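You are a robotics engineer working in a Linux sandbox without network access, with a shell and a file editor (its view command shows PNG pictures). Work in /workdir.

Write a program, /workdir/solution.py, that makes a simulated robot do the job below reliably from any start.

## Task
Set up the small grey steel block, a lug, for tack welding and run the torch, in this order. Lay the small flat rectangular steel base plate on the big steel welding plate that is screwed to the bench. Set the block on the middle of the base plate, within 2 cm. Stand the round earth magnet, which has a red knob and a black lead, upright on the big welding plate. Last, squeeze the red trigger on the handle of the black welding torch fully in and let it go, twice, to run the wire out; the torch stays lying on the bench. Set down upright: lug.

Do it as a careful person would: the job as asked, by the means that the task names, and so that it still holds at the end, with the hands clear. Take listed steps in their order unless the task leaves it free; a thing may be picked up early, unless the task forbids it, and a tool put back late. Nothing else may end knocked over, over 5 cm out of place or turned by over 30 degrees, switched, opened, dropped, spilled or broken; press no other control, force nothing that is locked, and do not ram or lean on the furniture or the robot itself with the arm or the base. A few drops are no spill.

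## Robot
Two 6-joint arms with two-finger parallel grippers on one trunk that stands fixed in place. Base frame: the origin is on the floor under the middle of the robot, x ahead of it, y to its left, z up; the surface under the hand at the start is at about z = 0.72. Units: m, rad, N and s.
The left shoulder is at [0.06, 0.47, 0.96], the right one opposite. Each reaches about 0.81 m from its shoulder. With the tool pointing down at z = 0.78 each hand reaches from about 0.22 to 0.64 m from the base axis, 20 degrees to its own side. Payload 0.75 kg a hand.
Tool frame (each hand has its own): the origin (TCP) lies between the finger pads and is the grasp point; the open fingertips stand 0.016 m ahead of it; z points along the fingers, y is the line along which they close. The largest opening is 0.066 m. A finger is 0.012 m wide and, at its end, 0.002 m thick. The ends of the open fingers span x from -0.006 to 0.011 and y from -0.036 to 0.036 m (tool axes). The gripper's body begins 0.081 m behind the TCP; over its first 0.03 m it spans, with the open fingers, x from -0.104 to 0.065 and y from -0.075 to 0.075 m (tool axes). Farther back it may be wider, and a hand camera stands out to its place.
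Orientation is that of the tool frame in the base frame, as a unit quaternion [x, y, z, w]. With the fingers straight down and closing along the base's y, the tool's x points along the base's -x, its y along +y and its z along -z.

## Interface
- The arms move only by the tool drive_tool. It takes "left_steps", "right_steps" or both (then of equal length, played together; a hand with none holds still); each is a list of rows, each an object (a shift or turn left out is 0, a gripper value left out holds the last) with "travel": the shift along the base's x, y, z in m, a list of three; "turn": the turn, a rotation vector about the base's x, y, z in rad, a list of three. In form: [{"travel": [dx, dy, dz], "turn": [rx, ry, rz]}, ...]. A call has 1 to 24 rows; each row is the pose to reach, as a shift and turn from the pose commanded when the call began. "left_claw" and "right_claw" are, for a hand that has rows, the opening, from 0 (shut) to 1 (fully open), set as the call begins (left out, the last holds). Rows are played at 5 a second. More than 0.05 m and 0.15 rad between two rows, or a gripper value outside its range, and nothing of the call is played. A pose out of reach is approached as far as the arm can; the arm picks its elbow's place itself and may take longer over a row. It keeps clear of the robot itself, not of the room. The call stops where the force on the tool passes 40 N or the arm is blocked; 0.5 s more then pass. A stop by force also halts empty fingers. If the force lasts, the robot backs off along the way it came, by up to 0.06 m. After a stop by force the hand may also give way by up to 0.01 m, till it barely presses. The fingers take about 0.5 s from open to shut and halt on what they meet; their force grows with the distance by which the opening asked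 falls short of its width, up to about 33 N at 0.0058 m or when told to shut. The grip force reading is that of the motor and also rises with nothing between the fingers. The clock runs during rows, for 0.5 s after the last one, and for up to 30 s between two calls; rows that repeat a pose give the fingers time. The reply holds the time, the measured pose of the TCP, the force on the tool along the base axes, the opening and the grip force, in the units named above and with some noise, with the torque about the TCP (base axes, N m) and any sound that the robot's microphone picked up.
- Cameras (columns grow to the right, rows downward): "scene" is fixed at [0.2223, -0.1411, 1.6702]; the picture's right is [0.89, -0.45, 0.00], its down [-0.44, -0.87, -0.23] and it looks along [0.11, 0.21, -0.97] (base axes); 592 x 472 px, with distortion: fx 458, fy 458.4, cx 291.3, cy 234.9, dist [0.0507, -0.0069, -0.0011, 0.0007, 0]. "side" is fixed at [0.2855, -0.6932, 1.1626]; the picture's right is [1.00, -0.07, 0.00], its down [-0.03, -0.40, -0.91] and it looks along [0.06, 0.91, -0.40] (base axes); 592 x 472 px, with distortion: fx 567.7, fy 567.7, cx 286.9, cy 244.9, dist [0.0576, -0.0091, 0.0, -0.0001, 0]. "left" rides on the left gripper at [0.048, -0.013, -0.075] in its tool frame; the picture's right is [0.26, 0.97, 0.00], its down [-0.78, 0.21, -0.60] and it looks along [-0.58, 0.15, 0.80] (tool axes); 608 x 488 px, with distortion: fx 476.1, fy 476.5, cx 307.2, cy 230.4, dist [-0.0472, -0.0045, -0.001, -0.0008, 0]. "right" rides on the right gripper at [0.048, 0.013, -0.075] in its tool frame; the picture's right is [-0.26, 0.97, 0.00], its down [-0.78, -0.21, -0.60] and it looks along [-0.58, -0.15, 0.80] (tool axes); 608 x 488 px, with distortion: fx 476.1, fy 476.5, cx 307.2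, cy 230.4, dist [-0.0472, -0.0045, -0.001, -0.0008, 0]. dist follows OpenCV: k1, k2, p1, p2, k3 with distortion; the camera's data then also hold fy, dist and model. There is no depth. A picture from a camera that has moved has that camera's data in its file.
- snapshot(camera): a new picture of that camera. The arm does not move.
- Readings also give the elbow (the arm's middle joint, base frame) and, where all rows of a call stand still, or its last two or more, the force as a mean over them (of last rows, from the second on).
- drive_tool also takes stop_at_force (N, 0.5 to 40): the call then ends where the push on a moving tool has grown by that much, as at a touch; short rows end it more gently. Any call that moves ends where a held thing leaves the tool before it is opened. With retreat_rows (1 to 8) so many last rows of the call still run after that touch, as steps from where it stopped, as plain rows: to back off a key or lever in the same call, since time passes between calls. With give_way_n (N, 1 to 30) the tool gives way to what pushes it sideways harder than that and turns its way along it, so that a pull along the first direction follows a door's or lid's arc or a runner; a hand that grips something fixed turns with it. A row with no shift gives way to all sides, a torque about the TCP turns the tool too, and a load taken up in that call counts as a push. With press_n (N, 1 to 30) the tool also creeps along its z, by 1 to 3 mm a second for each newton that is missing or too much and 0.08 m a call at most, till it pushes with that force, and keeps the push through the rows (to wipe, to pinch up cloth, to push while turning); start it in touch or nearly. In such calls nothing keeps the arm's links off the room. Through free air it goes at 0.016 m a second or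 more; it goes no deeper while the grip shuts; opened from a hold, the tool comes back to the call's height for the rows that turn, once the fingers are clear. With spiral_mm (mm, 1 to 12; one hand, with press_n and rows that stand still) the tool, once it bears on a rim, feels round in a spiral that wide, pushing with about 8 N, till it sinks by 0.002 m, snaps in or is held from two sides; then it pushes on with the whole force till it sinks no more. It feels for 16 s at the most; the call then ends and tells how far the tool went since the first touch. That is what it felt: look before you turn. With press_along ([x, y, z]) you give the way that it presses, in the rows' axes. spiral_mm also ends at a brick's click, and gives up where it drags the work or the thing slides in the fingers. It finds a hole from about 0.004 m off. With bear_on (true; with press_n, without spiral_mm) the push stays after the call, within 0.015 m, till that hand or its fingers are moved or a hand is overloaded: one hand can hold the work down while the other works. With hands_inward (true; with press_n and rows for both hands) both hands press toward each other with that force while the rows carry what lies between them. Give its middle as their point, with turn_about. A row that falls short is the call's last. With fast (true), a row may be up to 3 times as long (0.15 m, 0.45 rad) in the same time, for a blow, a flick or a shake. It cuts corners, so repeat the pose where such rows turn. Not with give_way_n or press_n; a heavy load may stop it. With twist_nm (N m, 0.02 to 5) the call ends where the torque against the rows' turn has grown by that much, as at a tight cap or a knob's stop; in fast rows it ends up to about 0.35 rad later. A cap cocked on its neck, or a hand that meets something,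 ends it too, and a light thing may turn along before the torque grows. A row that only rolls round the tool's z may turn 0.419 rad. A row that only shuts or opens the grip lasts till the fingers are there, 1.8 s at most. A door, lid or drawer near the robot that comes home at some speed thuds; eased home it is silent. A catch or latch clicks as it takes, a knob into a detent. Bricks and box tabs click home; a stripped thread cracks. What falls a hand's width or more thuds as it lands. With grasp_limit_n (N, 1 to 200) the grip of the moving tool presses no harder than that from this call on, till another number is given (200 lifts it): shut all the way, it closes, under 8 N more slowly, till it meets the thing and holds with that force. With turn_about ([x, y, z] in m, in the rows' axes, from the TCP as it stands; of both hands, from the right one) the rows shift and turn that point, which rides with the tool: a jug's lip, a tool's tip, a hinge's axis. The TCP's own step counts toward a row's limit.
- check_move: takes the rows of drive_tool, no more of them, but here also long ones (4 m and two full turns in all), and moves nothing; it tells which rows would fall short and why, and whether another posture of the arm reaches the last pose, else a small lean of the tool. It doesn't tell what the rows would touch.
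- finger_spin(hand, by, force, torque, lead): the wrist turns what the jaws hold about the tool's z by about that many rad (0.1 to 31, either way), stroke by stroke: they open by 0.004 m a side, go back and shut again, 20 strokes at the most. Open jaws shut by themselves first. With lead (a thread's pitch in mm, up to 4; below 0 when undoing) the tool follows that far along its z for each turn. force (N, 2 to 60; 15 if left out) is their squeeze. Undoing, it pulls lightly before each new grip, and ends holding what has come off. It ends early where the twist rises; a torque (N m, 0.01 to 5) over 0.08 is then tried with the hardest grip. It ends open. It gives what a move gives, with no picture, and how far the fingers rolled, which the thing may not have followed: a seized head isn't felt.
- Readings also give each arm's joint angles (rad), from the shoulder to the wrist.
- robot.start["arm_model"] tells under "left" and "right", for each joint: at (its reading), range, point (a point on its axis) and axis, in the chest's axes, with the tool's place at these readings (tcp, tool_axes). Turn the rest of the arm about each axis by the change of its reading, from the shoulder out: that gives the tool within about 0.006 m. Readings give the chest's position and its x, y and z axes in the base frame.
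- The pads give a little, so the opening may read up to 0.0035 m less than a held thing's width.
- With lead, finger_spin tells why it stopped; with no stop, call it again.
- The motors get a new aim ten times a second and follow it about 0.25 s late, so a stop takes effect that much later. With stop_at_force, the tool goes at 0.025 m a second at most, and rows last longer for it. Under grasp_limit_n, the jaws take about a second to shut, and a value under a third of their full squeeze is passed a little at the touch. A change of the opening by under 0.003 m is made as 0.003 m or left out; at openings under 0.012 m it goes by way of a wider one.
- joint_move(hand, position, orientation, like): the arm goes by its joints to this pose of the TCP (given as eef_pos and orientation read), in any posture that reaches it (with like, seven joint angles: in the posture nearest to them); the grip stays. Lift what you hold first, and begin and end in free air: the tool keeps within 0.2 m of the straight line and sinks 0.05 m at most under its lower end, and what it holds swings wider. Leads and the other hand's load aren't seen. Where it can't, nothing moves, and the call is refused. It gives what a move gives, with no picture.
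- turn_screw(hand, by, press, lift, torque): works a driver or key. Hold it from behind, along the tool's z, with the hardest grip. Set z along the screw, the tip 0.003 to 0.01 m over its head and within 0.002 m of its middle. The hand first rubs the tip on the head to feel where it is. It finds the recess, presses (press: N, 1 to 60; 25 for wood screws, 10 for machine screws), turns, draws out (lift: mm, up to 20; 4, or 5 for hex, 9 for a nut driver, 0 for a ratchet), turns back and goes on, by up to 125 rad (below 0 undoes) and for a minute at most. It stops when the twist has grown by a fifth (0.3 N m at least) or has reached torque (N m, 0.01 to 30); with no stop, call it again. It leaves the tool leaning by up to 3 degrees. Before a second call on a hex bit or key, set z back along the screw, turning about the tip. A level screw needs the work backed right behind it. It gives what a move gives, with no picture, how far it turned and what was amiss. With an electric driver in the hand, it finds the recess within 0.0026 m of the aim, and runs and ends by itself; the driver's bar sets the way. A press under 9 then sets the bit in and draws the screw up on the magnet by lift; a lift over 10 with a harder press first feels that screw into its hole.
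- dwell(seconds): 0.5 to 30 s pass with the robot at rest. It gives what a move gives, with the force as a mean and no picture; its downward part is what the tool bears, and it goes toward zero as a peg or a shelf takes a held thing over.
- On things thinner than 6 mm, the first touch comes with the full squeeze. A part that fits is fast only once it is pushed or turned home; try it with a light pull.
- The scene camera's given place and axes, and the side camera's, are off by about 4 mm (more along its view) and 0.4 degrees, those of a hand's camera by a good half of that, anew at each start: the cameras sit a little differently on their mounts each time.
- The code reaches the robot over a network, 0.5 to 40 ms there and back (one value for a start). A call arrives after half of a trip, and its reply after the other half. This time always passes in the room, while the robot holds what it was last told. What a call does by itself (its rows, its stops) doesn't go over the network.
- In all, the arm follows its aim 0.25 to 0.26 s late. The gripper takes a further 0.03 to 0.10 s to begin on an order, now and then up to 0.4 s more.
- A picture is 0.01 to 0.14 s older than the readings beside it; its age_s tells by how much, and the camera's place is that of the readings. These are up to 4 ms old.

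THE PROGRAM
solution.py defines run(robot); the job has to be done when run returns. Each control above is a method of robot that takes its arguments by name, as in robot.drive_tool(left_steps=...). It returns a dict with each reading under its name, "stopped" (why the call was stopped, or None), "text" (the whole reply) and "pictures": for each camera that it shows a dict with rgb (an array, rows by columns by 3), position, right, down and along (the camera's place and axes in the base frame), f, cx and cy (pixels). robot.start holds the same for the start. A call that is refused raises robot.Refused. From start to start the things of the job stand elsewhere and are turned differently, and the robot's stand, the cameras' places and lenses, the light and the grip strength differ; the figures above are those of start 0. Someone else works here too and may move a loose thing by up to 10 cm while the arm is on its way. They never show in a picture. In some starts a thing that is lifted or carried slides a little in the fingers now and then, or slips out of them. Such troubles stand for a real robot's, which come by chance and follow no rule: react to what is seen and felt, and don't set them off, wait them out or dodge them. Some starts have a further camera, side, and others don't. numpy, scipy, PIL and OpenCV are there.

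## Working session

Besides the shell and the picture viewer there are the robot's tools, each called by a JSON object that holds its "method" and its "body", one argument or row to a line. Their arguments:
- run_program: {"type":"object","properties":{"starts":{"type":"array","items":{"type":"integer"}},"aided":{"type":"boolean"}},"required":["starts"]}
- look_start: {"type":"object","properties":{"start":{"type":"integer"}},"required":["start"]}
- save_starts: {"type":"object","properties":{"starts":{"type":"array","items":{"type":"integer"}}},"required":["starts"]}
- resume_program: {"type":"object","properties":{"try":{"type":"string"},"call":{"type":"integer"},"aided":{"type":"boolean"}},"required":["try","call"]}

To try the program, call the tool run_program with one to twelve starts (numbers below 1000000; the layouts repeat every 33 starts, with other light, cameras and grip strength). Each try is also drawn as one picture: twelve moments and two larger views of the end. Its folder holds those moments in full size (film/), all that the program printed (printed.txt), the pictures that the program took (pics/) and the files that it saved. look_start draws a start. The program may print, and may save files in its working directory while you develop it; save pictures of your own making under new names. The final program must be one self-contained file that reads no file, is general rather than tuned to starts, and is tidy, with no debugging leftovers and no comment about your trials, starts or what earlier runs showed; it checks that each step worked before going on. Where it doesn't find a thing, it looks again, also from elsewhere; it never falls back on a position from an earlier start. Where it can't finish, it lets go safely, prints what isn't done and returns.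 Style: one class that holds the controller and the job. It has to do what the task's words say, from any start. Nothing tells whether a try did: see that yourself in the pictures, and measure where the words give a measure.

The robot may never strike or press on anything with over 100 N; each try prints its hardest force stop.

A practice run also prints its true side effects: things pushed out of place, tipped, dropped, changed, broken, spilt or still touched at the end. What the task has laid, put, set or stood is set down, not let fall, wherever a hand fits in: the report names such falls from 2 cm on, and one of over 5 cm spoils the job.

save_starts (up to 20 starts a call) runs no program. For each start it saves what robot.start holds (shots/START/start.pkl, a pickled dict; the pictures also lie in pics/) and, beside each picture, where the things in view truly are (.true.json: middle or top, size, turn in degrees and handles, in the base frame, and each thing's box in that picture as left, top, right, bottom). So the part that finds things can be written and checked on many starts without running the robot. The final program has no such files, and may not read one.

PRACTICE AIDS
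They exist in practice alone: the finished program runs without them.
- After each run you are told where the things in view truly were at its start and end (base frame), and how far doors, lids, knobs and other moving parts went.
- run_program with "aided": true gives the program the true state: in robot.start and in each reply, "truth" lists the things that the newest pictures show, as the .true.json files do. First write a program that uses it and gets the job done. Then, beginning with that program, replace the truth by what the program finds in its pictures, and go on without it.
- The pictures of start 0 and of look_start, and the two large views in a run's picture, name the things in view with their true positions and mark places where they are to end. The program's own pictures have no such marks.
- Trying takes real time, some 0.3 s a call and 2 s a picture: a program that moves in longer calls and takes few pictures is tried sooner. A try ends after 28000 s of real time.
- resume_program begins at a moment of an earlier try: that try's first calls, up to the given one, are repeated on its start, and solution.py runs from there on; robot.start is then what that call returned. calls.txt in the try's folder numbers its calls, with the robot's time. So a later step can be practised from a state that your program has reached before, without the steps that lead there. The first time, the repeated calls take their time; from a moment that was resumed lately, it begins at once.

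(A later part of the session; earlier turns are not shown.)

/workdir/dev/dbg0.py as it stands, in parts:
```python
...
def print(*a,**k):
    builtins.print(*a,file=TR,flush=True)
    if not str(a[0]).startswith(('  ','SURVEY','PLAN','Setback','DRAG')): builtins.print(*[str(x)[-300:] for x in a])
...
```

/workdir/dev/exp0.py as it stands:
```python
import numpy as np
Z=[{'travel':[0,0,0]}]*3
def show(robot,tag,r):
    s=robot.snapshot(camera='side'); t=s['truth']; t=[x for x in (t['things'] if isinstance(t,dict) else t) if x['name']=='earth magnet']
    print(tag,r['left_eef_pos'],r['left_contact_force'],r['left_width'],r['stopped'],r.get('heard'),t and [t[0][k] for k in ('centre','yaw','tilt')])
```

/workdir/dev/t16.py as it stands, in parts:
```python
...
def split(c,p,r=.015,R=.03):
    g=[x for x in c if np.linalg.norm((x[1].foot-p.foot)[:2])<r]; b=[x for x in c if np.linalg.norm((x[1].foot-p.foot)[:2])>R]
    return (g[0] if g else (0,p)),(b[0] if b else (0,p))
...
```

```bash
cd /workdir; grep -l "PLAN earth" runs/*/trace.txt | wc -l; cat > /tmp/s.py <<'E'
import glob,re
for f in sorted(glob.glob('runs/*/trace.txt')):
    L=open(f).read().split('\n')
    for i,l in enumerate(L):
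        if l.startswith('PLAN earth magnet') and ',732)' in l:
            # lines until fingers 1.0
            seg=[]
            for m in L[i+1:i+60]:
                seg.append(m)
                if 'fingers 1.0' in m: break
            t=[m for m in seg if m.endswith('touch')]
            if not t: continue
            last=t[-2] if len(t)>1 else t[-1]
            mm=re.search(r'\) (\S+) (\S+) err (\[.*?\]) .*F(\[.*?\])',last)
            nx=[m for m in L[i+1:] if m.startswith('SURVEY') and 'earth magnet' in m][:1]
            g=re.search(r'goal \((\S+?),(\S+?),',l); n=nx and re.search(r'\((\S+?),(\S+?),',nx[0])
            d=n and (round(float(n[1])-float(g[1])),round(float(n[2])-float(g[2])))
            print(f.split('/')[1],l.split()[3],mm and (mm[1],mm[2],mm[3],mm[4]),d)
E
python /tmp/s.py | tail -110
```

```text
92
011_start17 right ('40.0', '50.0', '[0.9 4.1 7.1]', '[ 2. -2.  3.]') (-4, 13)
011_start2 left ('-50.0', '20.0', '[ 1.9 -0.   8.2]', '[-11.   3.   9.]') (-4, 0)
011_start21 left ('119.9', '-30.0', '[ 1.1 -0.8  6.7]', '[-12.  10.   6.]') (-4, -115)
011_start21 left ('107.4', '-32.0', '[-0.3  1.  -2.8]', '[ 6. -3. -7.]') (34, -61)
011_start21 left ('-39.9', '10.7', '[-1.8  2.1 -3.2]', '[-6.  6. -2.]') (-28, -62)
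011_start21 left ('-40.2', '10.3', '[ 1.6 -0.3 16.3]', '[ 3. -4. 10.]') (-36, -55)
011_start21 left ('-39.7', '9.9', '[-0.9  1.6 -3.7]', '[-7.  6. -3.]') []
012_start0 right ('-1.6', '35.7', '[-2.9 -0.9  7.4]', '[-9. -9.  2.]') (66, -226)
012_start0 right ('40.0', '50.0', '[ 1.7  0.7 10.4]', '[-4. -5.  1.]') []
012_start16 left ('-60.0', '30.0', '[ 5.5  0.6 11.5]', '[-4.  1. 12.]') (7, -6)
012_start21 left ('114.3', '-32.0', '[ 0.2 -1.8  0.3]', '[ 9. -5. -1.]') (0, -49)
012_start3 left ('-80.0', '40.0', '[ 1.5 -1.   7.3]', '[-17.   8.   9.]') (5, 10)
012_start6 left ('-59.7', '49.9', '[-0.3 -1.3 11.5]', '[-5.  2.  6.]') (114, -119)
012_start6 left ('-20.0', '49.5', '[ 1.7 -1.5 12. ]', '[ 1. -5.  4.]') (85, -119)
012_start6 left ('-60.4', '50.2', '[-0.1 -1.9 11.6]', '[-1.  0.  5.]') (53, -125)
012_start6 left ('-59.6', '50.0', '[-1.2 -0.9  6.2]', '[-3.  2.  6.]') (17, -157)
012_start6 left ('-60.0', '52.3', '[-1.  -0.8 -1. ]', '[-8.  5. -0.]') (87, -152)
012_start6 left ('-59.8', '50.0', '[-0.6  0.7 -2.6]', '[-1. -1. -2.]') (114, -178)
012_start6 left ('-60.0', '49.9', '[-1.8  0.7 -5.2]', '[ 7. -5. -2.]') (105, -177)
012_start6 left ('-70.0', '50.0', '[-1.1  0.2  6.9]', '[-15.   9.  17.]') (-5, 24)
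014_start0 right ('40.0', '50.0', '[ 3.3  6.7 27.2]', '[ -5. -10.  15.]') (9, 3)
014_start15 left ('-30.2', '50.0', '[ 1.7 -1.1  6.8]', '[ 4. -6.  5.]') (99, -198)
014_start15 left ('-30.0', '50.6', '[-1.4  0.1 -3.7]', '[  7. -10.   4.]') (102, -209)
014_start15 left ('90.0', '-10.0', '[ 1.7 -0.4  7.7]', '[ 2. -1. 11.]') (-5, -2)
014_start2 left ('-40.0', '20.0', '[ 2.6  0.4 10. ]', '[ 2. -1. 11.]') (-9, -6)
014_start30 right ('30.0', '50.0', '[0.8 0.7 6.3]', '[5. 5. 4.]') (10, -18)
014_start6 left ('-0.0', '50.0', '[ 8.5 -3.6 26.1]', '[-12.  15.  25.]') (-14, -1)
016_start0 right ('27.4', '48.1', '[ 5.8  4.7 24.1]', '[ -7. -16.  21.]') (19, -53)
016_start11 right ('30.0', '50.0', '[0.7 1.6 9.2]', '[ 1. -4.  6.]') (2, -12)
016_start12 right ('160.0', '-20.0', '[2.3 1.5 8.3]', '[-4.  1.  8.]') (7, -1)
016_start15 left ('-60.0', '50.0', '[ 2.6 -2.   6.9]', '[ 5. -5.  5.]') (39, -200)
016_start15 left ('-60.2', '49.9', '[ 2.9 -1.3  6.8]', '[ 6. -3.  5.]') (41, -204)
016_start15 left ('-60.1', '50.0', '[ 3.1 -1.1  6.9]', '[-8.  5.  9.]') (46, -206)
016_start15 left ('90.0', '-9.9', '[ 0.6 -1.7  6.7]', '[ 2. -3. 12.]') (-138, -160)
016_start15 left ('-60.0', '10.0', '[-1.6  0.9  5.9]', '[-7.  3. 19.]') (-8, 2)
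016_start21 left ('110.0', '-30.0', '[2.4 0.6 4.1]', '[-2.  1. -1.]') (0, 0)
016_start28 right ('150.0', '-10.0', '[1.1 0.4 7.3]', '[-1. -1. 11.]') (8, 8)
021_start10 left ('-80.0', '50.0', '[-1.1 -0.2  1.5]', '[-6.  1.  0.]') (5, 2)
021_start14 left ('-80.0', '20.0', '[0.4 1.4 6.8]', '[-5.  2. 10.]') (-4, -19)
021_start15 left ('-60.1', '50.2', '[ -5.5   4.3 -28. ]', '[ 22. -16. -13.]') (10, -155)
021_start15 left ('-29.8', '39.8', '[-1.   0.  -9.3]', '[ 4. -6. -2.]') (70, -172)
021_start15 left ('-29.9', '40.4', '[ 2.8 -2.5  2.9]', '[ 4. -6.  0.]') (11, -177)
021_start15 left ('-70.0', '50.0', '[0.6 0.5 5.1]', '[-13.   4.  10.]') (1, 3)
021_start18 right ('30.0', '50.0', '[ 3.8 -1.4  7.2]', '[-3. -5.  2.]') (9, 10)
021_start28 right ('150.0', '-10.0', '[0.4 1.2 8.2]', '[-15.  -5.   8.]') (7, 9)
021_start4 right ('30.0', '50.0', '[-8.4  6.9  4.9]', '[-5. -9.  2.]') (5, -3)
021_start5 left ('10.0', '40.0', '[1.4 1.3 5. ]', '[-10.   9.  10.]') (-2, -17)
021_start9 right ('30.0', '50.0', '[ 0.6 -1.3  4.1]', '[ 1. -3. -0.]') (-4, 8)
022_start14 left ('-80.0', '20.0', '[-0.   1.9  6.8]', '[-17.   3.   7.]') (2, -40)
022_start52 right ('-159.4', '-29.7', '[ -0.3  -2.9 -11.7]', '[-1. -2. -1.]') (92, -120)
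022_start55 right ('30.0', '50.0', '[ 1.6 -2.  -0.6]', '[ 5.  7. -1.]') (-1, 2)
022_start56 right ('30.0', '50.0', '[-1.1 -1.1  5.7]', '[3. 2. 4.]') (-3, 19)
022_start57 left ('0.0', '50.0', '[3.3 1.1 4.4]', '[-8. 10.  9.]') (5, -2)
022_start58 right ('30.0', '50.0', '[ 0.2  2.4 11. ]', '[4. 4. 6.]') (-1, 6)
022_start59 right ('30.0', '50.0', '[ 0.6  4.9 11.5]', '[-0. -3.  0.]') (-2, 1)
024_start0 right ('40.0', '50.0', '[ 1.2  6.9 27.6]', '[-2. -5. 18.]') (12, 7)
024_start12 right ('100.0', '0.0', '[-0.1  0.2  7.7]', '[-3. -0. 10.]') (5, -6)
024_start14 left ('100.0', '-20.0', '[ 1.7 -1.3  5.8]', '[-8.  2.  6.]') (2, 4)
024_start15 left ('-60.3', '50.2', '[ -5.5   5.6 -28. ]', '[-0. -0. -6.]') (-1, -154)
024_start15 left ('10.0', '40.0', '[0.2 0.4 6.8]', '[-16.  12.  15.]') (-10, 7)
024_start2 left ('-50.0', '20.0', '[2.1 0.4 7.8]', '[-4. -2.  8.]') (-12, -21)
024_start52 right ('40.0', '40.0', '[-0.7 -1.7  2.9]', '[-5. -8. -1.]') (-5, -3)
024_start53 left ('-30.0', '20.0', '[1.  2.9 1.7]', '[-2. -0.  2.]') (5, 7)
024_start8 right ('30.0', '50.0', '[-0.3  2.2  7.2]', '[0. 0. 5.]') (4, 8)
029_start34 left ('-80.0', '50.0', '[ 2.2 -2.   7.7]', '[-10.   8.  11.]') (2, -12)
029_start35 left ('-40.0', '20.0', '[-2.5 -0.1  1. ]', '[ 1. -2. -2.]') (-6, -6)
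029_start39 left ('-0.0', '50.0', '[ 8.9 -7.6 27.6]', '[-11.  13.  26.]') (1, -11)
029_start40 right ('30.0', '50.0', '[16.7 -8.8 -4. ]', '[13. 15. -7.]') (16, -18)
029_start49 left ('170.0', '-30.0', '[1.  3.5 3.3]', '[ 4. -4. -1.]') (-1, 0)
029_start50 right ('40.0', '50.0', '[ 4.8 -0.7  3.5]', '[ 0. -1. -2.]') (-1, -12)
029_start53 left ('-40.0', '20.0', '[3.4 2.2 1.4]', '[ 1. -1.  0.]') (10, 0)
031_start36 left ('-80.0', '40.0', '[ 1.2 -0.2  4.8]', '[-14.   8.   9.]') (9, 2)
032_start41 right ('30.0', '50.0', '[-1.   1.9  6.5]', '[-5. -6.  7.]') (1, 1)
032_start45 right ('160.0', '-20.0', '[ 0.3  1.3 -1.3]', '[11. -0.  2.]') (6, 0)
032_start46 left ('-20.2', '49.7', '[ -2.    2.8 -11.1]', '[ 6. -7. -4.]') (77, -106)
032_start46 left ('-80.0', '50.0', '[1.4 0.1 4.1]', '[-9.  5.  8.]') (9, -4)
032_start47 left ('-19.8', '19.5', '[ 0.1  0.5 -6.5]', '[ -1.   0. -13.]') (-21, -81)
032_start47 left ('120.5', '-20.0', '[-0.3 -0.   8.9]', '[-13.  12.  17.]') (-22, -82)
032_start47 left ('-50.0', '20.0', '[5.  1.3 9.1]', '[  8. -11.   7.]') (12, -10)
032_start48 left ('-60.2', '50.4', '[ 2.3 -0.6  7.1]', '[ 1.  1. 10.]') (35, -200)
032_start48 left ('-30.0', '10.0', '[ 2.5 -1.   7. ]', '[ 0. -1. 10.]') (13, 4)
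032_start60 right ('9.8', '50.4', '[-2.4 -2.  -8.4]', '[ 5.  2. -2.]') (81, -149)
032_start60 right ('30.0', '50.0', '[-1.8  1.9  1. ]', '[-2. -3.  0.]') (-3, 3)
032_start62 left ('-70.0', '50.0', '[-1.2 -6.8  3.3]', '[ 2. -2. -2.]') (8, -10)
032_start63 right ('30.0', '50.0', '[-1.  -0.4  6.2]', '[-3. -6.  1.]') (4, -6)
032_start64 left ('160.0', '-20.0', '[3.  3.6 0.9]', '[-4.  3. -4.]') (-4, 4)
032_start65 right ('30.0', '50.0', '[-1.7  1.4  1.2]', '[ 2.  0. -0.]') (-16, 1)
032_start66 right ('40.0', '50.0', '[ 5.1  6.2 21.6]', '[ 1.  0. 12.]') (12, -8)
032_start85 right ('40.0', '40.0', '[0.7 1.  5.3]', '[-2. -4.  6.]') (-3, -5)
034_start68 left ('-180.0', '-30.0', '[1.3 1.3 5.8]', '[-3. -1.  6.]') (16, -21)
034_start69 left ('-70.0', '40.0', '[ 0.  -1.4 -1.6]', '[ 2. -0. -1.]') (6, 6)
034_start70 right ('30.0', '50.0', '[2.2 0.5 9.7]', '[-10. -14.  12.]') (10, -2)
034_start71 left ('10.0', '40.0', '[3.8 0.4 5.6]', '[-10.   7.  10.]') (5, -13)
034_start72 left ('-0.0', '50.0', '[12.7 -6.7 33.6]', '[-11.  15.  29.]') (5, -7)
034_start73 right ('30.0', '50.0', '[0.7 4.  8.1]', '[-3. -6. 10.]') (14, -13)
034_start76 left ('-80.0', '50.0', '[2.5 0.1 5.8]', '[-11.   6.  10.]') (3, -2)
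034_start80 left ('110.0', '-10.0', '[ 3.1 -1.2  8.4]', '[-5. -6.  9.]') (9, 4)
034_start81 left ('-59.9', '49.8', '[ -2.4   1.  -28.1]', '[-7.  4.  2.]') (6, -153)
034_start81 left ('10.0', '40.0', '[ 3.1 -1.7  6.7]', '[-10.   9.  10.]') (4, 7)
034_start82 left ('-70.0', '50.0', '[-1.  -2.5  4.3]', '[ 2. -2.  4.]') (13, 0)
034_start86 left ('-30.0', '20.0', '[ 5.1 -1.4  9.1]', '[ 5. -3. 10.]') (2, -4)
034_start97 left ('170.0', '-20.0', '[ 1.7 -0.5  7.8]', '[-8.  3.  7.]') (11, -20)
035_start97 left ('-30.0', '20.0', '[2.8 0.7 5.5]', '[-9.  4.  7.]') (10, -18)
038_start113 left ('-10.0', '20.0', '[ 1.3 -0.4  8.1]', '[-7.  4. 13.]') None
038_start14 left ('-50.1', '10.0', '[-0.7  1.  -4.3]', '[ 6. -7. -5.]') (-96, -122)
038_start14 left ('-50.0', '20.0', '[ 4.3 -1.3  8.1]', '[-12.   4.  10.]') None
038_start146 left ('170.0', '-20.0', '[0.7 1.9 8.4]', '[-13.   6.  14.]') (11, 0)
038_start80 left ('110.0', '-10.0', '[ 1.6 -5.8 -0. ]', '[ 9. -6.  4.]') (5, 15)
047_start247 left ('120.0', '-30.0', '[ 1.7 -0.9  5.3]', '[-6.  0.  6.]') []
048_start247 left ('170.0', '-33.6', '[ 1.1 -1.6  2.1]', '[-5.  2. -6.]') []
```

```bash
cd /workdir; cat > /tmp/s2.py <<'E'
import sys,re
for name in sys.argv[1:]:
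    L=open(f'runs/{name}/trace.txt').read().split('\n')
    print('==',name)
    for i,l in enumerate(L):
        if l.startswith('PLAN earth magnet') and ',732)' in l:
            print(l); seg=[]
            for m in L[i+1:i+60]:
                seg.append(m)
                if 'fingers 1.0' in m: break
            k=[j for j,m in enumerate(seg) if 'fingers 0.0' in m]
            for m in seg[k[0]+4 if k else 0:]: print(re.sub(r' t\d+\.\d','',m)[:140])
            print([m for m in L[i+1:] if m.startswith('SURVEY') and 'earth magnet' in m][:1])
E
python /tmp/s2.py 029_start35 029_start49 032_start45 032_start48 032_start47 034_start69
```

```text
== 029_start35
PLAN earth magnet left cost 0.7 turn 320 lean 20 goal (556.6,202.2,732) 0.0
  #213 l to (558.5,200.7,800.1) 320.0 20.0 err [ 2.6 -1.5  3.5] [-0.1  1. ] F[-3. -1.  1.] w31.1 43
  #215 l to (558.5,200.7,782.1) 320.0 20.0 err [-0.8  1.8 -1.1] [ 0.1 -0.3] F[-10.   3.   1.] w31.1 touch
  #216 l to (558.5,200.7,777.1) -40.0 20.0 err [0.3 1.  2.4] [0.1 0.1] F[ 3. -4.  3.] w31.1 touch
  #217 l to (558.5,200.7,772.1) -40.0 20.0 err [-2.5 -0.1  1. ] [-0.5 -0.4] F[ 1. -2. -2.] w31.1 touch
  #218 l to (556.0,200.6,775.2) -40.5 19.6 err [-1.  -1.  -2.2] [-0.1 -0.2] F[ 4. -4. -1.] w31.1 touch
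  #219 fingers 1.0 w 66.1 grip 0.0 at (555.8,201.3,772.8) -40.1 19.5 None
['SURVEY #224 earth magnet  (550.9,195.8,732) 0.0 0.86/0.00 []']
== 029_start49
PLAN earth magnet left cost 2.2 turn 150 lean -30 goal (558.3,141.2,732) 20.0
  #174 l to (552.9,142.1,796.5) 170.0 -30.0 err [-0.7 -0.4  0.5] [0.  0.3] F[-1. -1.  3.] w31.3 45
  #176 l to (552.9,142.1,778.5) 170.0 -30.0 err [1.6 0.9 2.4] [ 0.  -0.2] F[-3.  1.  2.] w31.3 touch
  #177 l to (552.9,142.1,773.5) 170.0 -30.0 err [0.8 1.4 1.6] [-0.1 -0.2] F[-6.  3.  2.] w31.3 touch
  #178 l to (552.9,142.1,768.5) 170.0 -30.0 err [1.  3.5 3.3] [-0.4 -0. ] F[ 4. -4. -1.] w31.1 touch
  #179 l to (553.9,145.6,773.7) 169.6 -30.0 err [-0.9 -0.8 -2.2] [-0.6  0.1] F[-4.  2.  1.] w31.1 touch
  #180 fingers 1.0 w 66.1 grip 0.1 at (552.9,144.7,771.6) 168.8 -29.9 None
['SURVEY #186 earth magnet  (557.2,141.5,732) 0.0 0.95/0.00 []']
== 032_start45
PLAN earth magnet right cost 0.5 turn 110 lean -20 goal (634.6,-477.1,732) 50.0
  #136 r to (629.7,-475.3,797.4) 160.0 -20.0 err [ 1.3 -1.   2.3] [-0.1 -0.4] F[ 3. -2.  2.] w31.4 43
  #138 r to (629.7,-475.3,779.4) 160.0 -20.0 err [-0.1  1.5 -1. ] [-0.4 -0. ] F[-4. -1.  1.] w31.4 touch
  #139 r to (629.7,-475.3,774.4) 160.0 -20.0 err [ 0.3  1.3 -1.3] [-0.6 -0.1] F[11. -0.  2.] w31.2 touch
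  #140 r to (630.0,-474.0,775.1) 159.4 -20.1 err [-1.   0.3 -1.4] [-0.1  0.2] F[ 0. -1. -7.] w31.2 touch
  #141 fingers 1.0 w 65.9 grip 0.0 at (629.1,-473.3,774.4) 159.5 -19.8 None
['SURVEY #147 earth magnet  (640.9,-477.3,732) 0.0 0.93/0.00 []']
== 032_start48
PLAN earth magnet left cost 7.3 turn 300 lean 50 goal (532.8,162.7,732) -10.0
  #90 l to (546.2,-42.7,765.8) -60.2 50.4 err [-0.7  0.7 -2.9] [ 0.2 -0.2] F[-8.  7. 11.] w31.1 touch
  #91 l to (546.2,-42.7,760.8) -60.2 50.4 err [ 1.3 -0.9  1.8] [-0.1  0.5] F[ 2. -1.  8.] w31.1 touch
  #92 l to (546.2,-42.7,755.8) -60.2 50.4 err [ 2.3 -0.6  7.1] [0.2 0.8] F[ 1.  1. 10.] w31.1 touch
  #93 l to (546.2,-42.7,757.8) -60.2 50.4 err [ 1.5 -1.   5.1] [0.3 0.3] F[-9.  6.  5.] w31.1 touch
  #94 fingers 1.0 w 66.1 grip 0.0 at (547.7,-43.7,762.9) -60.0 50.7 None
['SURVEY #103 earth magnet  (567.5,-37.7,720) 0.0 0.81/0.00 []']
PLAN earth magnet left cost 0.2 turn 330 lean 10 goal (472.8,163.0,732) 0.0
  #274 l to (475.6,161.4,799.6) 330.0 10.0 err [-0.9  1.2  0.3] [ 0.2 -0.5] F[-14.   7.   1.] w31.1 51
  #275 l to (475.6,161.4,781.6) 330.0 10.0 err [0.9 0.9 0.2] [-0.1  0.2] F[ 2. -3.  3.] w31.1 touch
  #276 l to (475.6,161.4,776.6) -30.0 10.0 err [ 0.2  0.7 -0.4] [-0.1  0. ] F[ 0. -1.  3.] w31.1 touch
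  #277 l to (475.6,161.4,771.6) -30.0 10.0 err [0.8 0.4 2.1] [-0.1  0.3] F[-1. -1.  7.] w31.1 touch
  #278 l to (475.6,161.4,766.6) -30.0 10.0 err [ 2.5 -1.   7. ] [-0.1  0.9] F[ 0. -1. 10.] w31.1 touch
  #279 l to (475.6,161.4,768.6) -30.0 10.0 err [ 2.4 -1.   4.9] [-0.   0.9] F[ 16. -15. -11.] w31.1 touch
  #280 fingers 1.0 w 66.1 grip 0.1 at (479.2,162.4,774.9) -29.9 11.0 None
['SURVEY #284 earth magnet  (486.1,166.9,732) 0.0 0.97/0.00 []']
== 032_start47
PLAN earth magnet left cost 0.3 turn 340 lean 20 goal (515.5,162.2,732) 0.0
Setback: the left hand stopped in row 7 (left hand): the held thing left the tool; the commanded pose is now the measured one.
  #203 l to (499.2,131.9,810.0) -20.1 20.5 err [-0.5 -0.9 -0.3] [-0.1  0.2] F[-1.  1. -7.] w0.0 touch
  #204 fingers 1.0 w 65.5 grip 0.0 at (497.9,128.1,811.0) -20.4 20.6 None
['SURVEY #219 earth magnet  (494.2,80.8,720) 0.0 0.91/0.00 []']
PLAN earth magnet left cost 0.7 turn 120 lean -20 goal (515.5,162.2,732) 0.0
  #244 l to (485.7,83.0,760.5) 120.5 -20.0 err [-2.3  1.6 -1. ] [0.2 0.4] F[-8.  7. 11.] w37.4 touch
  #245 l to (485.7,83.0,755.5) 120.5 -20.0 err [-1.2  0.8  3.9] [-0.2 -0.2] F[-8.  6. 15.] w37.4 touch
  #246 l to (485.7,83.0,750.5) 120.5 -20.0 err [-0.3 -0.   8.9] [-0.2 -0.4] F[-13.  12.  17.] w37.4 touch
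  #247 l to (485.7,83.0,752.5) 120.5 -20.0 err [ 0.  -0.8  6.9] [ 0.2 -0.5] F[ 5. -3. 14.] w37.4 touch
  #248 fingers 1.0 w 65.5 grip 0.0 at (482.0,79.3,757.3) 120.2 -20.2 None
['SURVEY #258 earth magnet  (493.9,80.5,720) 0.0 0.83/0.00 []']
PLAN earth magnet left cost 0.8 turn 310 lean 20 goal (545.7,192.0,732) 0.0
  #285 l to (547.2,190.1,800.1) 310.0 20.0 err [-1.6 -3.9 -1.8] [-0.1  0.2] F[-14.  -2.  -0.] w31.2 40
  #287 l to (547.2,190.1,782.1) 310.0 20.0 err [ 1.3 -0.5  1.7] [0.3 0.2] F[-6. -6.  0.] w31.2 touch
  #288 l to (547.2,190.1,777.1) -50.0 20.0 err [ 1.7 -0.3  2.2] [0.3 0.3] F[-6. -7.  1.] w31.2 touch
  #289 l to (547.2,190.1,772.1) -50.0 20.0 err [ 1.6 -0.   1.4] [0.2 0.3] F[-6. -5.  2.] w31.2 touch
  #290 l to (547.2,190.1,767.1) -50.0 20.0 err [1.3 0.1 0.8] [0.2 0.3] F[-3. -6.  0.] w31.2 touch
  #291 l to (547.2,190.1,762.1) -50.0 20.0 err [1.  0.8 1.9] [0.4 0.5] F[  4. -10.   2.] w31.2 touch
  #292 l to (547.2,190.1,757.1) -50.0 20.0 err [2.8 1.1 4.4] [0.1 0.6] F[-17.   0.   4.] w31.2 touch
  #293 l to (547.2,190.1,752.1) -50.0 20.0 err [5.  1.3 9.1] [0.6 1.1] F[  8. -11.   7.] w31.2 touch
  #294 l to (547.2,190.1,754.1) -50.0 20.0 err [5.  1.5 7.3] [0.4 0.9] F[-1. -8.  4.] w31.2 touch
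  #295 fingers 1.0 w 65.8 grip 0.1 at (556.2,199.6,760.8) -49.1 20.6 None
['SURVEY #300 earth magnet  (558.2,181.5,732) 0.0 0.93/0.00 []']
== 034_start69
PLAN earth magnet left cost 2.5 turn 300 lean 40 goal (551.6,163.1,732) -10.0
  #106 l to (551.8,162.6,800.6) 290.0 40.0 err [ 0.8 -0.1  5.3] [-0.4  0.6] F[ 4. -2.  2.] w31.4 44
  #107 l to (551.8,162.6,782.6) 290.0 40.0 err [-0.7  0.8 -2.4] [-0.1 -0.2] F[-16.   8.   5.] w31.4 touch
  #108 l to (551.8,162.6,777.6) -70.0 40.0 err [ 0.  -1.4 -1.6] [-0.3 -0. ] F[ 2. -0. -1.] w31.4 touch
  #109 l to (551.8,161.2,778.1) -70.3 40.0 err [-1.8  0.4 -2.1] [-0.  -0.4] F[ 15.  -5. -10.] w31.4 touch
  #110 fingers 1.0 w 65.9 grip 0.1 at (549.8,161.6,776.2) -70.3 39.6 None
['SURVEY #114 earth magnet  (557.4,169.3,732) 0.0 1.05/0.00 []']
```

```bash
cd /workdir; sed -n '270,280p' runs/048_start247/calls.txt; cat dev/exp0.py > solution.py; cat >> solution.py <<'E'
def truth(robot):
    s=robot.snapshot(camera='side'); t=s['truth']; t=[x for x in (t['things'] if isinstance(t,dict) else t) if x['name']=='earth magnet']
    return t[0]
def run(robot):
    def mv(d,n=2,turn=(0,0,0)):
        return robot.drive_tool(left_steps=[{'travel':[x*min(k+1,n-1)/(n-1) for x in d],'turn':[x*min(k+1,n-1)/(n-1) for x in turn]} for k in range(n)])
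    def test():
        for k in range(16):
            z=robot.drive_tool(left_steps=Z)['left_eef_pos'][2] if k==0 else r['left_eef_pos'][2]
            r=mv([0,0,-.006]); show(robot,'  dn',r)
            if r['stopped'] or r['left_eef_pos'][2]<.775 and z-r['left_eef_pos'][2]<.001 and r['left_contact_force'][2]>8: break
        for k in range(7):
            r=mv([0,0,.008])
            if r['stopped'] or r['left_eef_pos'][2]>.78: break
        show(robot,' pulled %d'%k,r)
        return r['left_eef_pos'][2]<.775
    print(truth(robot))
    if test(): return
    a=np.radians(260); A=np.array([np.cos(a),np.sin(a),0])
    show(robot,'turn',mv([-.008,.005,0.005],3,A*.06))
    test()
E
```

```text
270 917.8 s snapshot
271 920.9 s drive_tool
272 921.0 s snapshot
273 924.1 s drive_tool
274 924.1 s snapshot
275 929.5 s drive_tool
276 931.6 s drive_tool
277 931.6 s snapshot
278 935.0 s drive_tool
279 935.0 s snapshot
280 938.2 s drive_tool
```

{"method": "resume_program", "body": {
  "try": "048_start247",
  "call": 277,
  "aided": true
}}

```text
start 247: the program ran to its end; ended at 940 s after 11 calls; force stops 2, the hardest at 40 N; side effects: earth magnet is still touched; picture: runs/057_start247/film.png
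truly, at the start (base frame, m): steel base plate middle [0.286, 0.053, 0.724], turned -86.0 degrees; welding plate top [0.65, 0.24, 0.732], turned -90.0 degrees; steel lug middle [0.427, 0.246, 0.735], turned 153.0 degrees; steel base plate top top [0.286, 0.053, 0.728], turned -86.0 degrees; earth magnet middle [0.624, -0.145, 0.743], turned -90.0 degrees; torch trigger middle [0.544, -0.207, 0.735], slid to -0.0 (shut 0.0, open 0.005); welding torch middle [0.535, -0.186, 0.735], turned -90.0 degrees; bench grinder start button middle [0.672, -0.249, 0.765], slid to -0.0 (shut 0.0, open 0.005); drive wheel middle [0.75, -0.165, 0.85], turned to 0.0 degrees (shut 0.0, open 360.0); bench grinder stop button middle [0.672, -0.293, 0.765], slid to -0.0 (shut 0.0, open 0.005); earth lead middle [0.646, -0.345, 0.74]
truly, at the end (base frame, m): steel base plate middle [0.598, 0.335, 0.736], turned -40.0 degrees; welding plate top [0.65, 0.24, 0.732], turned -90.0 degrees; steel lug middle [0.601, 0.338, 0.755], turned 160.0 degrees; steel base plate top top [0.598, 0.335, 0.74], turned -40.0 degrees; earth magnet middle [0.568, 0.132, 0.755], turned -58.0 degrees; torch trigger middle [0.541, -0.208, 0.735], slid to -0.0 (shut 0.0, open 0.005); angle iron offcut middle [0.875, 0.15, 0.735], turned -96.0 degrees; pliers middle [0.652, 0.477, 0.728], turned 5.0 degrees; welding torch middle [0.532, -0.188, 0.735], turned -88.0 degrees; drive wheel middle [0.75, -0.165, 0.85], turned to 0.0 degrees (shut 0.0, open 360.0); earth lead middle [0.622, -0.225, 0.745]; quench pot middle [0.885, -0.075, 0.773], turned -90.0 degrees; bench grinder start button middle [0.672, -0.249, 0.765], slid to -0.0 (shut 0.0, open 0.005); wire brush middle [0.635, 0.565, 0.74], turned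 0.0 degrees; bench grinder stop button middle [0.672, -0.293, 0.765], slid to -0.0 (shut 0.0, open 0.005)
truly, parts that move: torch trigger slides from 0 (shut) to 5 (open) mm: -0 at the start, -0 to -0 on the way, -0 at the end; bench grinder start button slides from 0 (shut) to 5 (open) mm: -0 at the start, -0 to -0 on the way, -0 at the end; drive wheel turns from 0 (shut) to 360 (open) degrees: 0 at the start, 0 to 0 on the way, 0 at the end; bench grinder stop button slides from 0 (shut) to 5 (open) mm: -0 at the start, -0 to -0 on the way, -0 at the end
{'name': 'earth magnet', 'centre': [0.576, 0.129, 0.755], 'size': [0.059, 0.05, 0.046], 'yaw': -57.0, 'tilt': 0, 'foot_top_z': [0.732, 0.778]}
  dn [0.568, 0.1335, 0.7681] [-6.0, 3.8, 3.1] 0.0313 stopped in row 2 (left hand): the force on the tool passed its limit at 40 N (the readings are from after the stop); the commanded pose is now the measured one None [[0.577, 0.128, 0.755], -58.0, 0]
 pulled 5 [0.5594, 0.1369, 0.7693] [-2.4, 0.7, -2.0] 0.0311 stopped in row 2 (left hand): the force on the tool passed its limit at 40 N (the readings are from after the stop); the commanded pose is now the measured one None [[0.568, 0.132, 0.755], -58.0, 0]
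```

{"method": "resume_program", "body": {
  "try": "048_start247",
  "call": 279,
  "aided": true
}}

```text
start 247: the program ran to its end; ended at 963 s after 47 calls; force stops 0; side effects: earth magnet is still touched; picture: runs/058_start247/film.png
truly, at the start (base frame, m): steel base plate middle [0.286, 0.053, 0.724], turned -86.0 degrees; welding plate top [0.65, 0.24, 0.732], turned -90.0 degrees; steel lug middle [0.427, 0.246, 0.735], turned 153.0 degrees; steel base plate top top [0.286, 0.053, 0.728], turned -86.0 degrees; earth magnet middle [0.624, -0.145, 0.743], turned -90.0 degrees; torch trigger middle [0.544, -0.207, 0.735], slid to -0.0 (shut 0.0, open 0.005); welding torch middle [0.535, -0.186, 0.735], turned -90.0 degrees; bench grinder start button middle [0.672, -0.249, 0.765], slid to -0.0 (shut 0.0, open 0.005); drive wheel middle [0.75, -0.165, 0.85], turned to 0.0 degrees (shut 0.0, open 360.0); bench grinder stop button middle [0.672, -0.293, 0.765], slid to -0.0 (shut 0.0, open 0.005); earth lead middle [0.646, -0.345, 0.74]
truly, at the end (base frame, m): steel base plate middle [0.598, 0.335, 0.736], turned -40.0 degrees; welding plate top [0.65, 0.24, 0.732], turned -90.0 degrees; steel lug middle [0.601, 0.338, 0.755], turned 160.0 degrees; steel base plate top top [0.598, 0.335, 0.74], turned -40.0 degrees; earth magnet middle [0.571, 0.132, 0.771], turned -59.0 degrees; torch trigger middle [0.541, -0.208, 0.735], slid to -0.0 (shut 0.0, open 0.005); angle iron offcut middle [0.875, 0.15, 0.735], turned -96.0 degrees; pliers middle [0.652, 0.477, 0.728], turned 5.0 degrees; drive wheel middle [0.75, -0.165, 0.85], turned to 0.0 degrees (shut 0.0, open 360.0); welding torch middle [0.532, -0.188,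 0.735], turned -88.0 degrees; earth lead middle [0.623, -0.225, 0.751]; quench pot middle [0.885, -0.075, 0.773], turned -90.0 degrees; bench grinder start button middle [0.672, -0.249, 0.765], slid to -0.0 (shut 0.0, open 0.005); wire brush middle [0.635, 0.565, 0.74], turned 0.0 degrees; bench grinder stop button middle [0.672, -0.293, 0.765], slid to -0.0 (shut 0.0, open 0.005)
truly, parts that move: torch trigger slides from 0 (shut) to 5 (open) mm: -0 at the start, -0 to -0 on the way, -0 at the end; bench grinder start button slides from 0 (shut) to 5 (open) mm: -0 at the start, -0 to -0 on the way, -0 at the end; drive wheel turns from 0 (shut) to 360 (open) degrees: 0 at the start, 0 to 0 on the way, 0 at the end; bench grinder stop button slides from 0 (shut) to 5 (open) mm: -0 at the start, -0 to -0 on the way, -0 at the end
{'name': 'earth magnet', 'centre': [0.577, 0.127, 0.757], 'size': [0.059, 0.05, 0.046], 'yaw': -57.0, 'tilt': 0, 'foot_top_z': [0.734, 0.78]}
  dn [0.571, 0.1325, 0.7724] [-0.2, -1.2, -2.1] 0.0313 None None [[0.58, 0.127, 0.759], -57.0, 1]
  dn [0.5725, 0.1311, 0.7737] [-4.6, 2.4, 1.5] 0.0313 None None [[0.582, 0.126, 0.761], -57.0, 1]
  dn [0.5728, 0.1307, 0.7715] [-11.0, 6.5, 4.1] 0.0313 None None [[0.582, 0.125, 0.758], -57.0, 2]
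  dn [0.5737, 0.1304, 0.7685] [-12.0, 8.4, 6.1] 0.0313 None None [[0.583, 0.125, 0.755], -58.0, 1]
  dn [0.5758, 0.1291, 0.7685] [-11.5, 6.8, 10.0] 0.0313 None None [[0.585, 0.124, 0.755], -58.0, 1]
 pulled 5 [0.5701, 0.1328, 0.7842] [15.9, -15.0, -13.9] 0.0313 None None [[0.579, 0.128, 0.77], -58.0, 2]
turn [0.5623, 0.1392, 0.7897] [16.1, -15.7, -13.7] 0.0313 None None [[0.572, 0.134, 0.777], -58.0, 1]
  dn [0.5637, 0.1377, 0.7924] [11.6, -11.6, -8.6] 0.0313 None None [[0.574, 0.133, 0.779], -58.0, 2]
  dn [0.5642, 0.1372, 0.7927] [9.4, -10.5, -6.4] 0.0313 None None [[0.574, 0.132, 0.78], -58.0, 2]
  dn [0.5652, 0.1368, 0.7934] [-2.2, -0.8, -1.1] 0.0313 None None [[0.575, 0.131, 0.781], -58.0, 3]
  dn [0.5669, 0.1355, 0.7942] [-2.7, -0.9, 3.1] 0.0313 None None [[0.577, 0.13, 0.781], -58.0, 3]
  dn [0.5662, 0.1358, 0.7865] [-3.5, 0.6, 2.0] 0.0313 None None [[0.576, 0.13, 0.774], -58.0, 3]
  dn [0.5657, 0.1364, 0.779] [-7.9, 5.3, 3.9] 0.0313 None None [[0.576, 0.131, 0.766], -58.0, 3]
  dn [0.5653, 0.1367, 0.7729] [-9.7, 6.8, 5.2] 0.0313 None None [[0.575, 0.131, 0.76], -58.0, 3]
  dn [0.5655, 0.1355, 0.7689] [-10.0, 5.5, 5.7] 0.0313 None None [[0.575, 0.13, 0.756], -58.0, 2]
  dn [0.5672, 0.1342, 0.7684] [-11.3, 5.7, 9.9] 0.0313 None None [[0.577, 0.129, 0.756], -59.0, 1]
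 pulled 5 [0.5622, 0.1374, 0.7844] [13.5, -13.7, -14.8] 0.0313 None None [[0.571, 0.132, 0.771], -59.0, 2]
```

```bash
cd /workdir; cp runs/046_start247/solution.py solution.py; cat > /tmp/v.py <<'E'
import cv2, numpy as np, glob
def crop(f):
    a=cv2.imread(f)[20:400,130:430]; a=cv2.convertScaleAbs(a,alpha=1.25)
    cv2.putText(a,f.split('_start')[1].replace('/pics/',' ')[:8],(3,14),0,.5,(0,255,255),1); return a
d='runs/046_start247/pics/'
r1=[crop(d+f'{n}_scene.png') for n in ('000','179','224','273','317')]
r2=[crop(sorted(glob.glob(f'runs/{r}/pics/*_scene.png'))[k]) for r,k in (('041_start214',0),('041_start214',-1),('034_start82',0),('034_start82',-1),('029_start49',-1))]
cv2.imwrite('/tmp/m.png',np.vstack([np.hstack(r1),np.hstack(r2)]))
E
python /tmp/v.py
```

```text
(no output)
```

View /tmp/m.png

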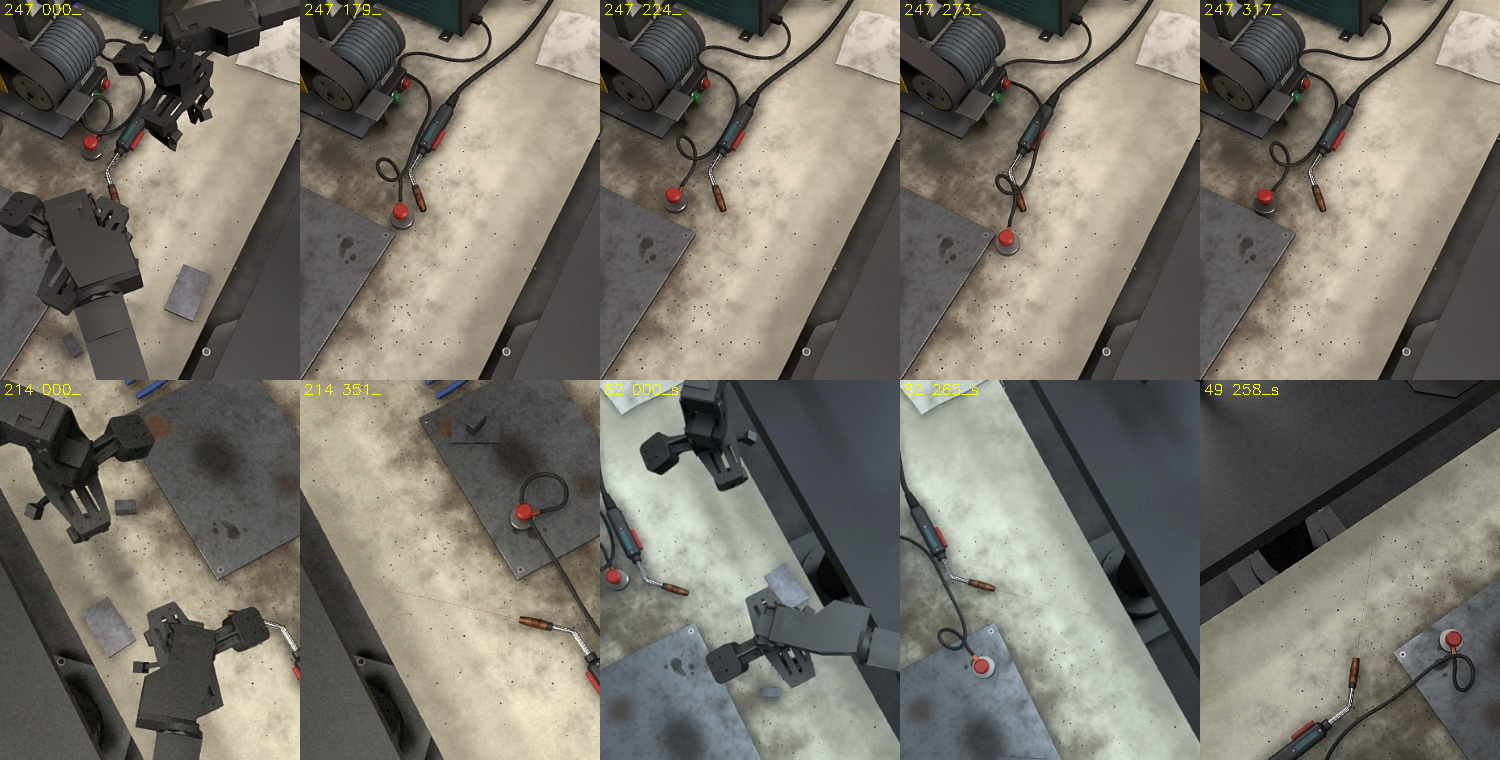

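```bash
cd /workdir; sed -n '259,268p' runs/047_start247/calls.txt; cat dev/exp0.py > solution.py; cat >> solution.py <<'E'
def truth(robot):
    s=robot.snapshot(camera='side'); t=s['truth']; t=[x for x in (t['things'] if isinstance(t,dict) else t) if x['name']=='earth magnet']
    return t[0]
def run(robot):
    def mv(d,n=2,turn=(0,0,0)):
        return robot.drive_tool(left_steps=[{'travel':[x*min(k+1,n-1)/(n-1) for x in d],'turn':[x*min(k+1,n-1)/(n-1) for x in turn]} for k in range(n)])
    def test():
        for k in range(20):
            z=robot.drive_tool(left_steps=Z)['left_eef_pos'][2] if k==0 else r['left_eef_pos'][2]
            r=mv([0,0,-.006])
            if r['left_eef_pos'][2]<.78: show(robot,'  dn',r)
            if r['stopped'] or r['left_eef_pos'][2]<.775 and z-r['left_eef_pos'][2]<.001 and r['left_contact_force'][2]>8: break
        for k in range(7):
            r=mv([0,0,.008])
            if r['stopped'] or r['left_eef_pos'][2]>.78: break
        show(robot,' pulled %d'%k,r)
        return r['left_eef_pos'][2]<.775
    print(truth(robot))
    show(robot,'slid',mv([-.025,-.025,0],8))
    show(robot,'open',robot.drive_tool(left_steps=Z*2,left_claw=.65))
    show(robot,'shut',robot.drive_tool(left_steps=Z,left_claw=0))
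    r=mv([0,0,.08],10); show(robot,'up',r)
    p=r['left_eef_pos']; r=mv([.559-p[0],.1416-p[1],0],20,(0,0,.17)); show(robot,'over',r)
    test()
E
```

```text
259 921.6 s drive_tool
260 921.6 s snapshot
261 926.1 s drive_tool
262 927.7 s drive_tool
263 927.7 s snapshot
264 927.8 s snapshot
265 933.1 s drive_tool
266 934.0 s drive_tool
267 934.0 s snapshot
268 934.1 s snapshot
```

{"method": "resume_program", "body": {
  "try": "047_start247",
  "call": 262,
  "aided": true
}}

```text
start 247: the program ran to its end; ended at 960 s after 37 calls; force stops 0; side effects: earth magnet is still touched; picture: runs/059_start247/film.png
truly, at the start (base frame, m): steel base plate middle [0.286, 0.053, 0.724], turned -86.0 degrees; welding plate top [0.65, 0.24, 0.732], turned -90.0 degrees; steel lug middle [0.427, 0.246, 0.735], turned 153.0 degrees; steel base plate top top [0.286, 0.053, 0.728], turned -86.0 degrees; earth magnet middle [0.624, -0.145, 0.743], turned -90.0 degrees; torch trigger middle [0.544, -0.207, 0.735], slid to -0.0 (shut 0.0, open 0.005); welding torch middle [0.535, -0.186, 0.735], turned -90.0 degrees; bench grinder start button middle [0.672, -0.249, 0.765], slid to -0.0 (shut 0.0, open 0.005); drive wheel middle [0.75, -0.165, 0.85], turned to 0.0 degrees (shut 0.0, open 360.0); bench grinder stop button middle [0.672, -0.293, 0.765], slid to -0.0 (shut 0.0, open 0.005); earth lead middle [0.646, -0.345, 0.74]
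truly, at the end (base frame, m): steel base plate middle [0.598, 0.335, 0.736], turned -40.0 degrees; welding plate top [0.65, 0.24, 0.732], turned -90.0 degrees; steel lug middle [0.601, 0.338, 0.755], turned 160.0 degrees; steel base plate top top [0.598, 0.335, 0.74], turned -40.0 degrees; earth magnet middle [0.558, 0.124, 0.77], turned -54.0 degrees; torch trigger middle [0.539, -0.211, 0.735], slid to -0.0 (shut 0.0, open 0.005); angle iron offcut middle [0.875, 0.15, 0.735], turned -96.0 degrees; pliers middle [0.652, 0.477, 0.728], turned 5.0 degrees; welding torch middle [0.528, -0.192, 0.735], turned -84.0 degrees; drive wheel middle [0.75, -0.165, 0.85], turned to 0.0 degrees (shut 0.0, open 360.0); earth lead middle [0.619, -0.226, 0.75]; quench pot middle [0.885, -0.075, 0.773], turned -90.0 degrees; bench grinder start button middle [0.672, -0.249, 0.765], slid to -0.0 (shut 0.0, open 0.005); bench grinder stop button middle [0.672, -0.293, 0.765], slid to -0.0 (shut 0.0, open 0.005); wire brush middle [0.635, 0.565, 0.74], turned 0.0 degrees
truly, parts that move: torch trigger slides from 0 (shut) to 5 (open) mm: -0 at the start, -0 to -0 on the way, -0 at the end; bench grinder start button slides from 0 (shut) to 5 (open) mm: -0 at the start, -0 to -0 on the way, -0 at the end; drive wheel turns from 0 (shut) to 360 (open) degrees: 0 at the start, 0 to 0 on the way, 0 at the end; bench grinder stop button slides from 0 (shut) to 5 (open) mm: -0 at the start, -0 to -0 on the way, -0 at the end
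{'name': 'earth magnet', 'centre': [0.478, 0.035, 0.743], 'size': [0.059, 0.05, 0.046], 'yaw': -66.0, 'tilt': 0, 'foot_top_z': [0.72, 0.766]}
slid [0.4606, 0.0296, 0.7549] [4.3, 4.7, 4.6] 0.0313 None None [[0.464, 0.018, 0.743], -65.0, 0]
open [0.4606, 0.0296, 0.7549] [1.4, -0.8, -0.3] 0.0434 None None [[0.465, 0.019, 0.743], -61.0, 0]
shut [0.4608, 0.0297, 0.755] [1.5, -1.7, -0.4] 0.0313 None None [[0.465, 0.019, 0.743], -61.0, 0]
up [0.4415, 0.0289, 0.7976] [0.8, -1.8, -12.2] 0.0313 None None [[0.445, 0.019, 0.785], -62.0, 3]
over [0.5565, 0.1276, 0.8259] [-19.0, 5.8, 0.3] 0.0311 None None [[0.562, 0.119, 0.812], -54.0, 4]
  dn [0.5599, 0.1284, 0.7794] [-8.2, 1.8, 3.5] 0.0311 None None [[0.565, 0.119, 0.766], -54.0, 4]
  dn [0.56, 0.1287, 0.7748] [-8.5, 1.1, 2.6] 0.0311 None None [[0.565, 0.119, 0.761], -54.0, 4]
  dn [0.5602, 0.1285, 0.7698] [-4.1, 0.2, 3.5] 0.0311 None None [[0.565, 0.119, 0.756], -54.0, 3]
  dn [0.5618, 0.1276, 0.7693] [-2.3, -0.9, 4.7] 0.0311 None None [[0.567, 0.118, 0.756], -54.0, 3]
  dn [0.5634, 0.1267, 0.7691] [-5.3, -0.2, 9.5] 0.0311 None None [[0.569, 0.117, 0.756], -54.0, 2]
 pulled 6 [0.5538, 0.1335, 0.7841] [7.1, -6.5, -13.4] 0.0311 None None [[0.558, 0.124, 0.77], -54.0, 4]
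```

```bash
cd /workdir; cat dev/exp0.py > solution.py; cat >> solution.py <<'E'
def truth(robot):
    s=robot.snapshot(camera='side'); t=s['truth']; t=[x for x in (t['things'] if isinstance(t,dict) else t) if x['name']=='earth magnet']
    return t[0]
def run(robot):
    def mv(d,n=2,turn=(0,0,0)):
        return robot.drive_tool(left_steps=[{'travel':[x*min(k+1,n-1)/(n-1) for x in d],'turn':[x*min(k+1,n-1)/(n-1) for x in turn]} for k in range(n)])
    def flat(F):
        for k in range(20):
            r=mv([-.001,.0006,-.005])
            if r['stopped'] or r['left_contact_force'][2]>F: break
        show(robot,'flat',r)
    def pull():
        for k in range(9):
            r=mv([0,0,.008])
            if r['stopped'] or r['left_eef_pos'][2]>.776: break
        show(robot,' pulled %d'%k,r)
        return r['left_eef_pos'][2]<.775
    flat(16); show(robot,'dwell',robot.dwell(seconds=6))
    if pull(): print('CLING after dwell'); return
    flat(16)
    a=np.radians(210); A=np.array([np.cos(a),np.sin(a),0]); B=np.array([-np.sin(a),np.cos(a),0])
    for ax,s in ((B,1),(B,-1),(B,-1),(B,1),(A,1),(A,-1),(A,-1),(A,1)):
        show(robot,'rock',mv([0,0,0],5,ax*s*.05))
    if pull(): print('CLING after rock'); return
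    flat(16)
    show(robot,'soft',robot.drive_tool(left_steps=Z*3,left_claw=0,grasp_limit_n=4))
    show(robot,'hard',robot.drive_tool(left_steps=Z*3,left_claw=0,grasp_limit_n=200))
    if pull(): print('CLING after soft'); return
E
```

```text
(no output)
```

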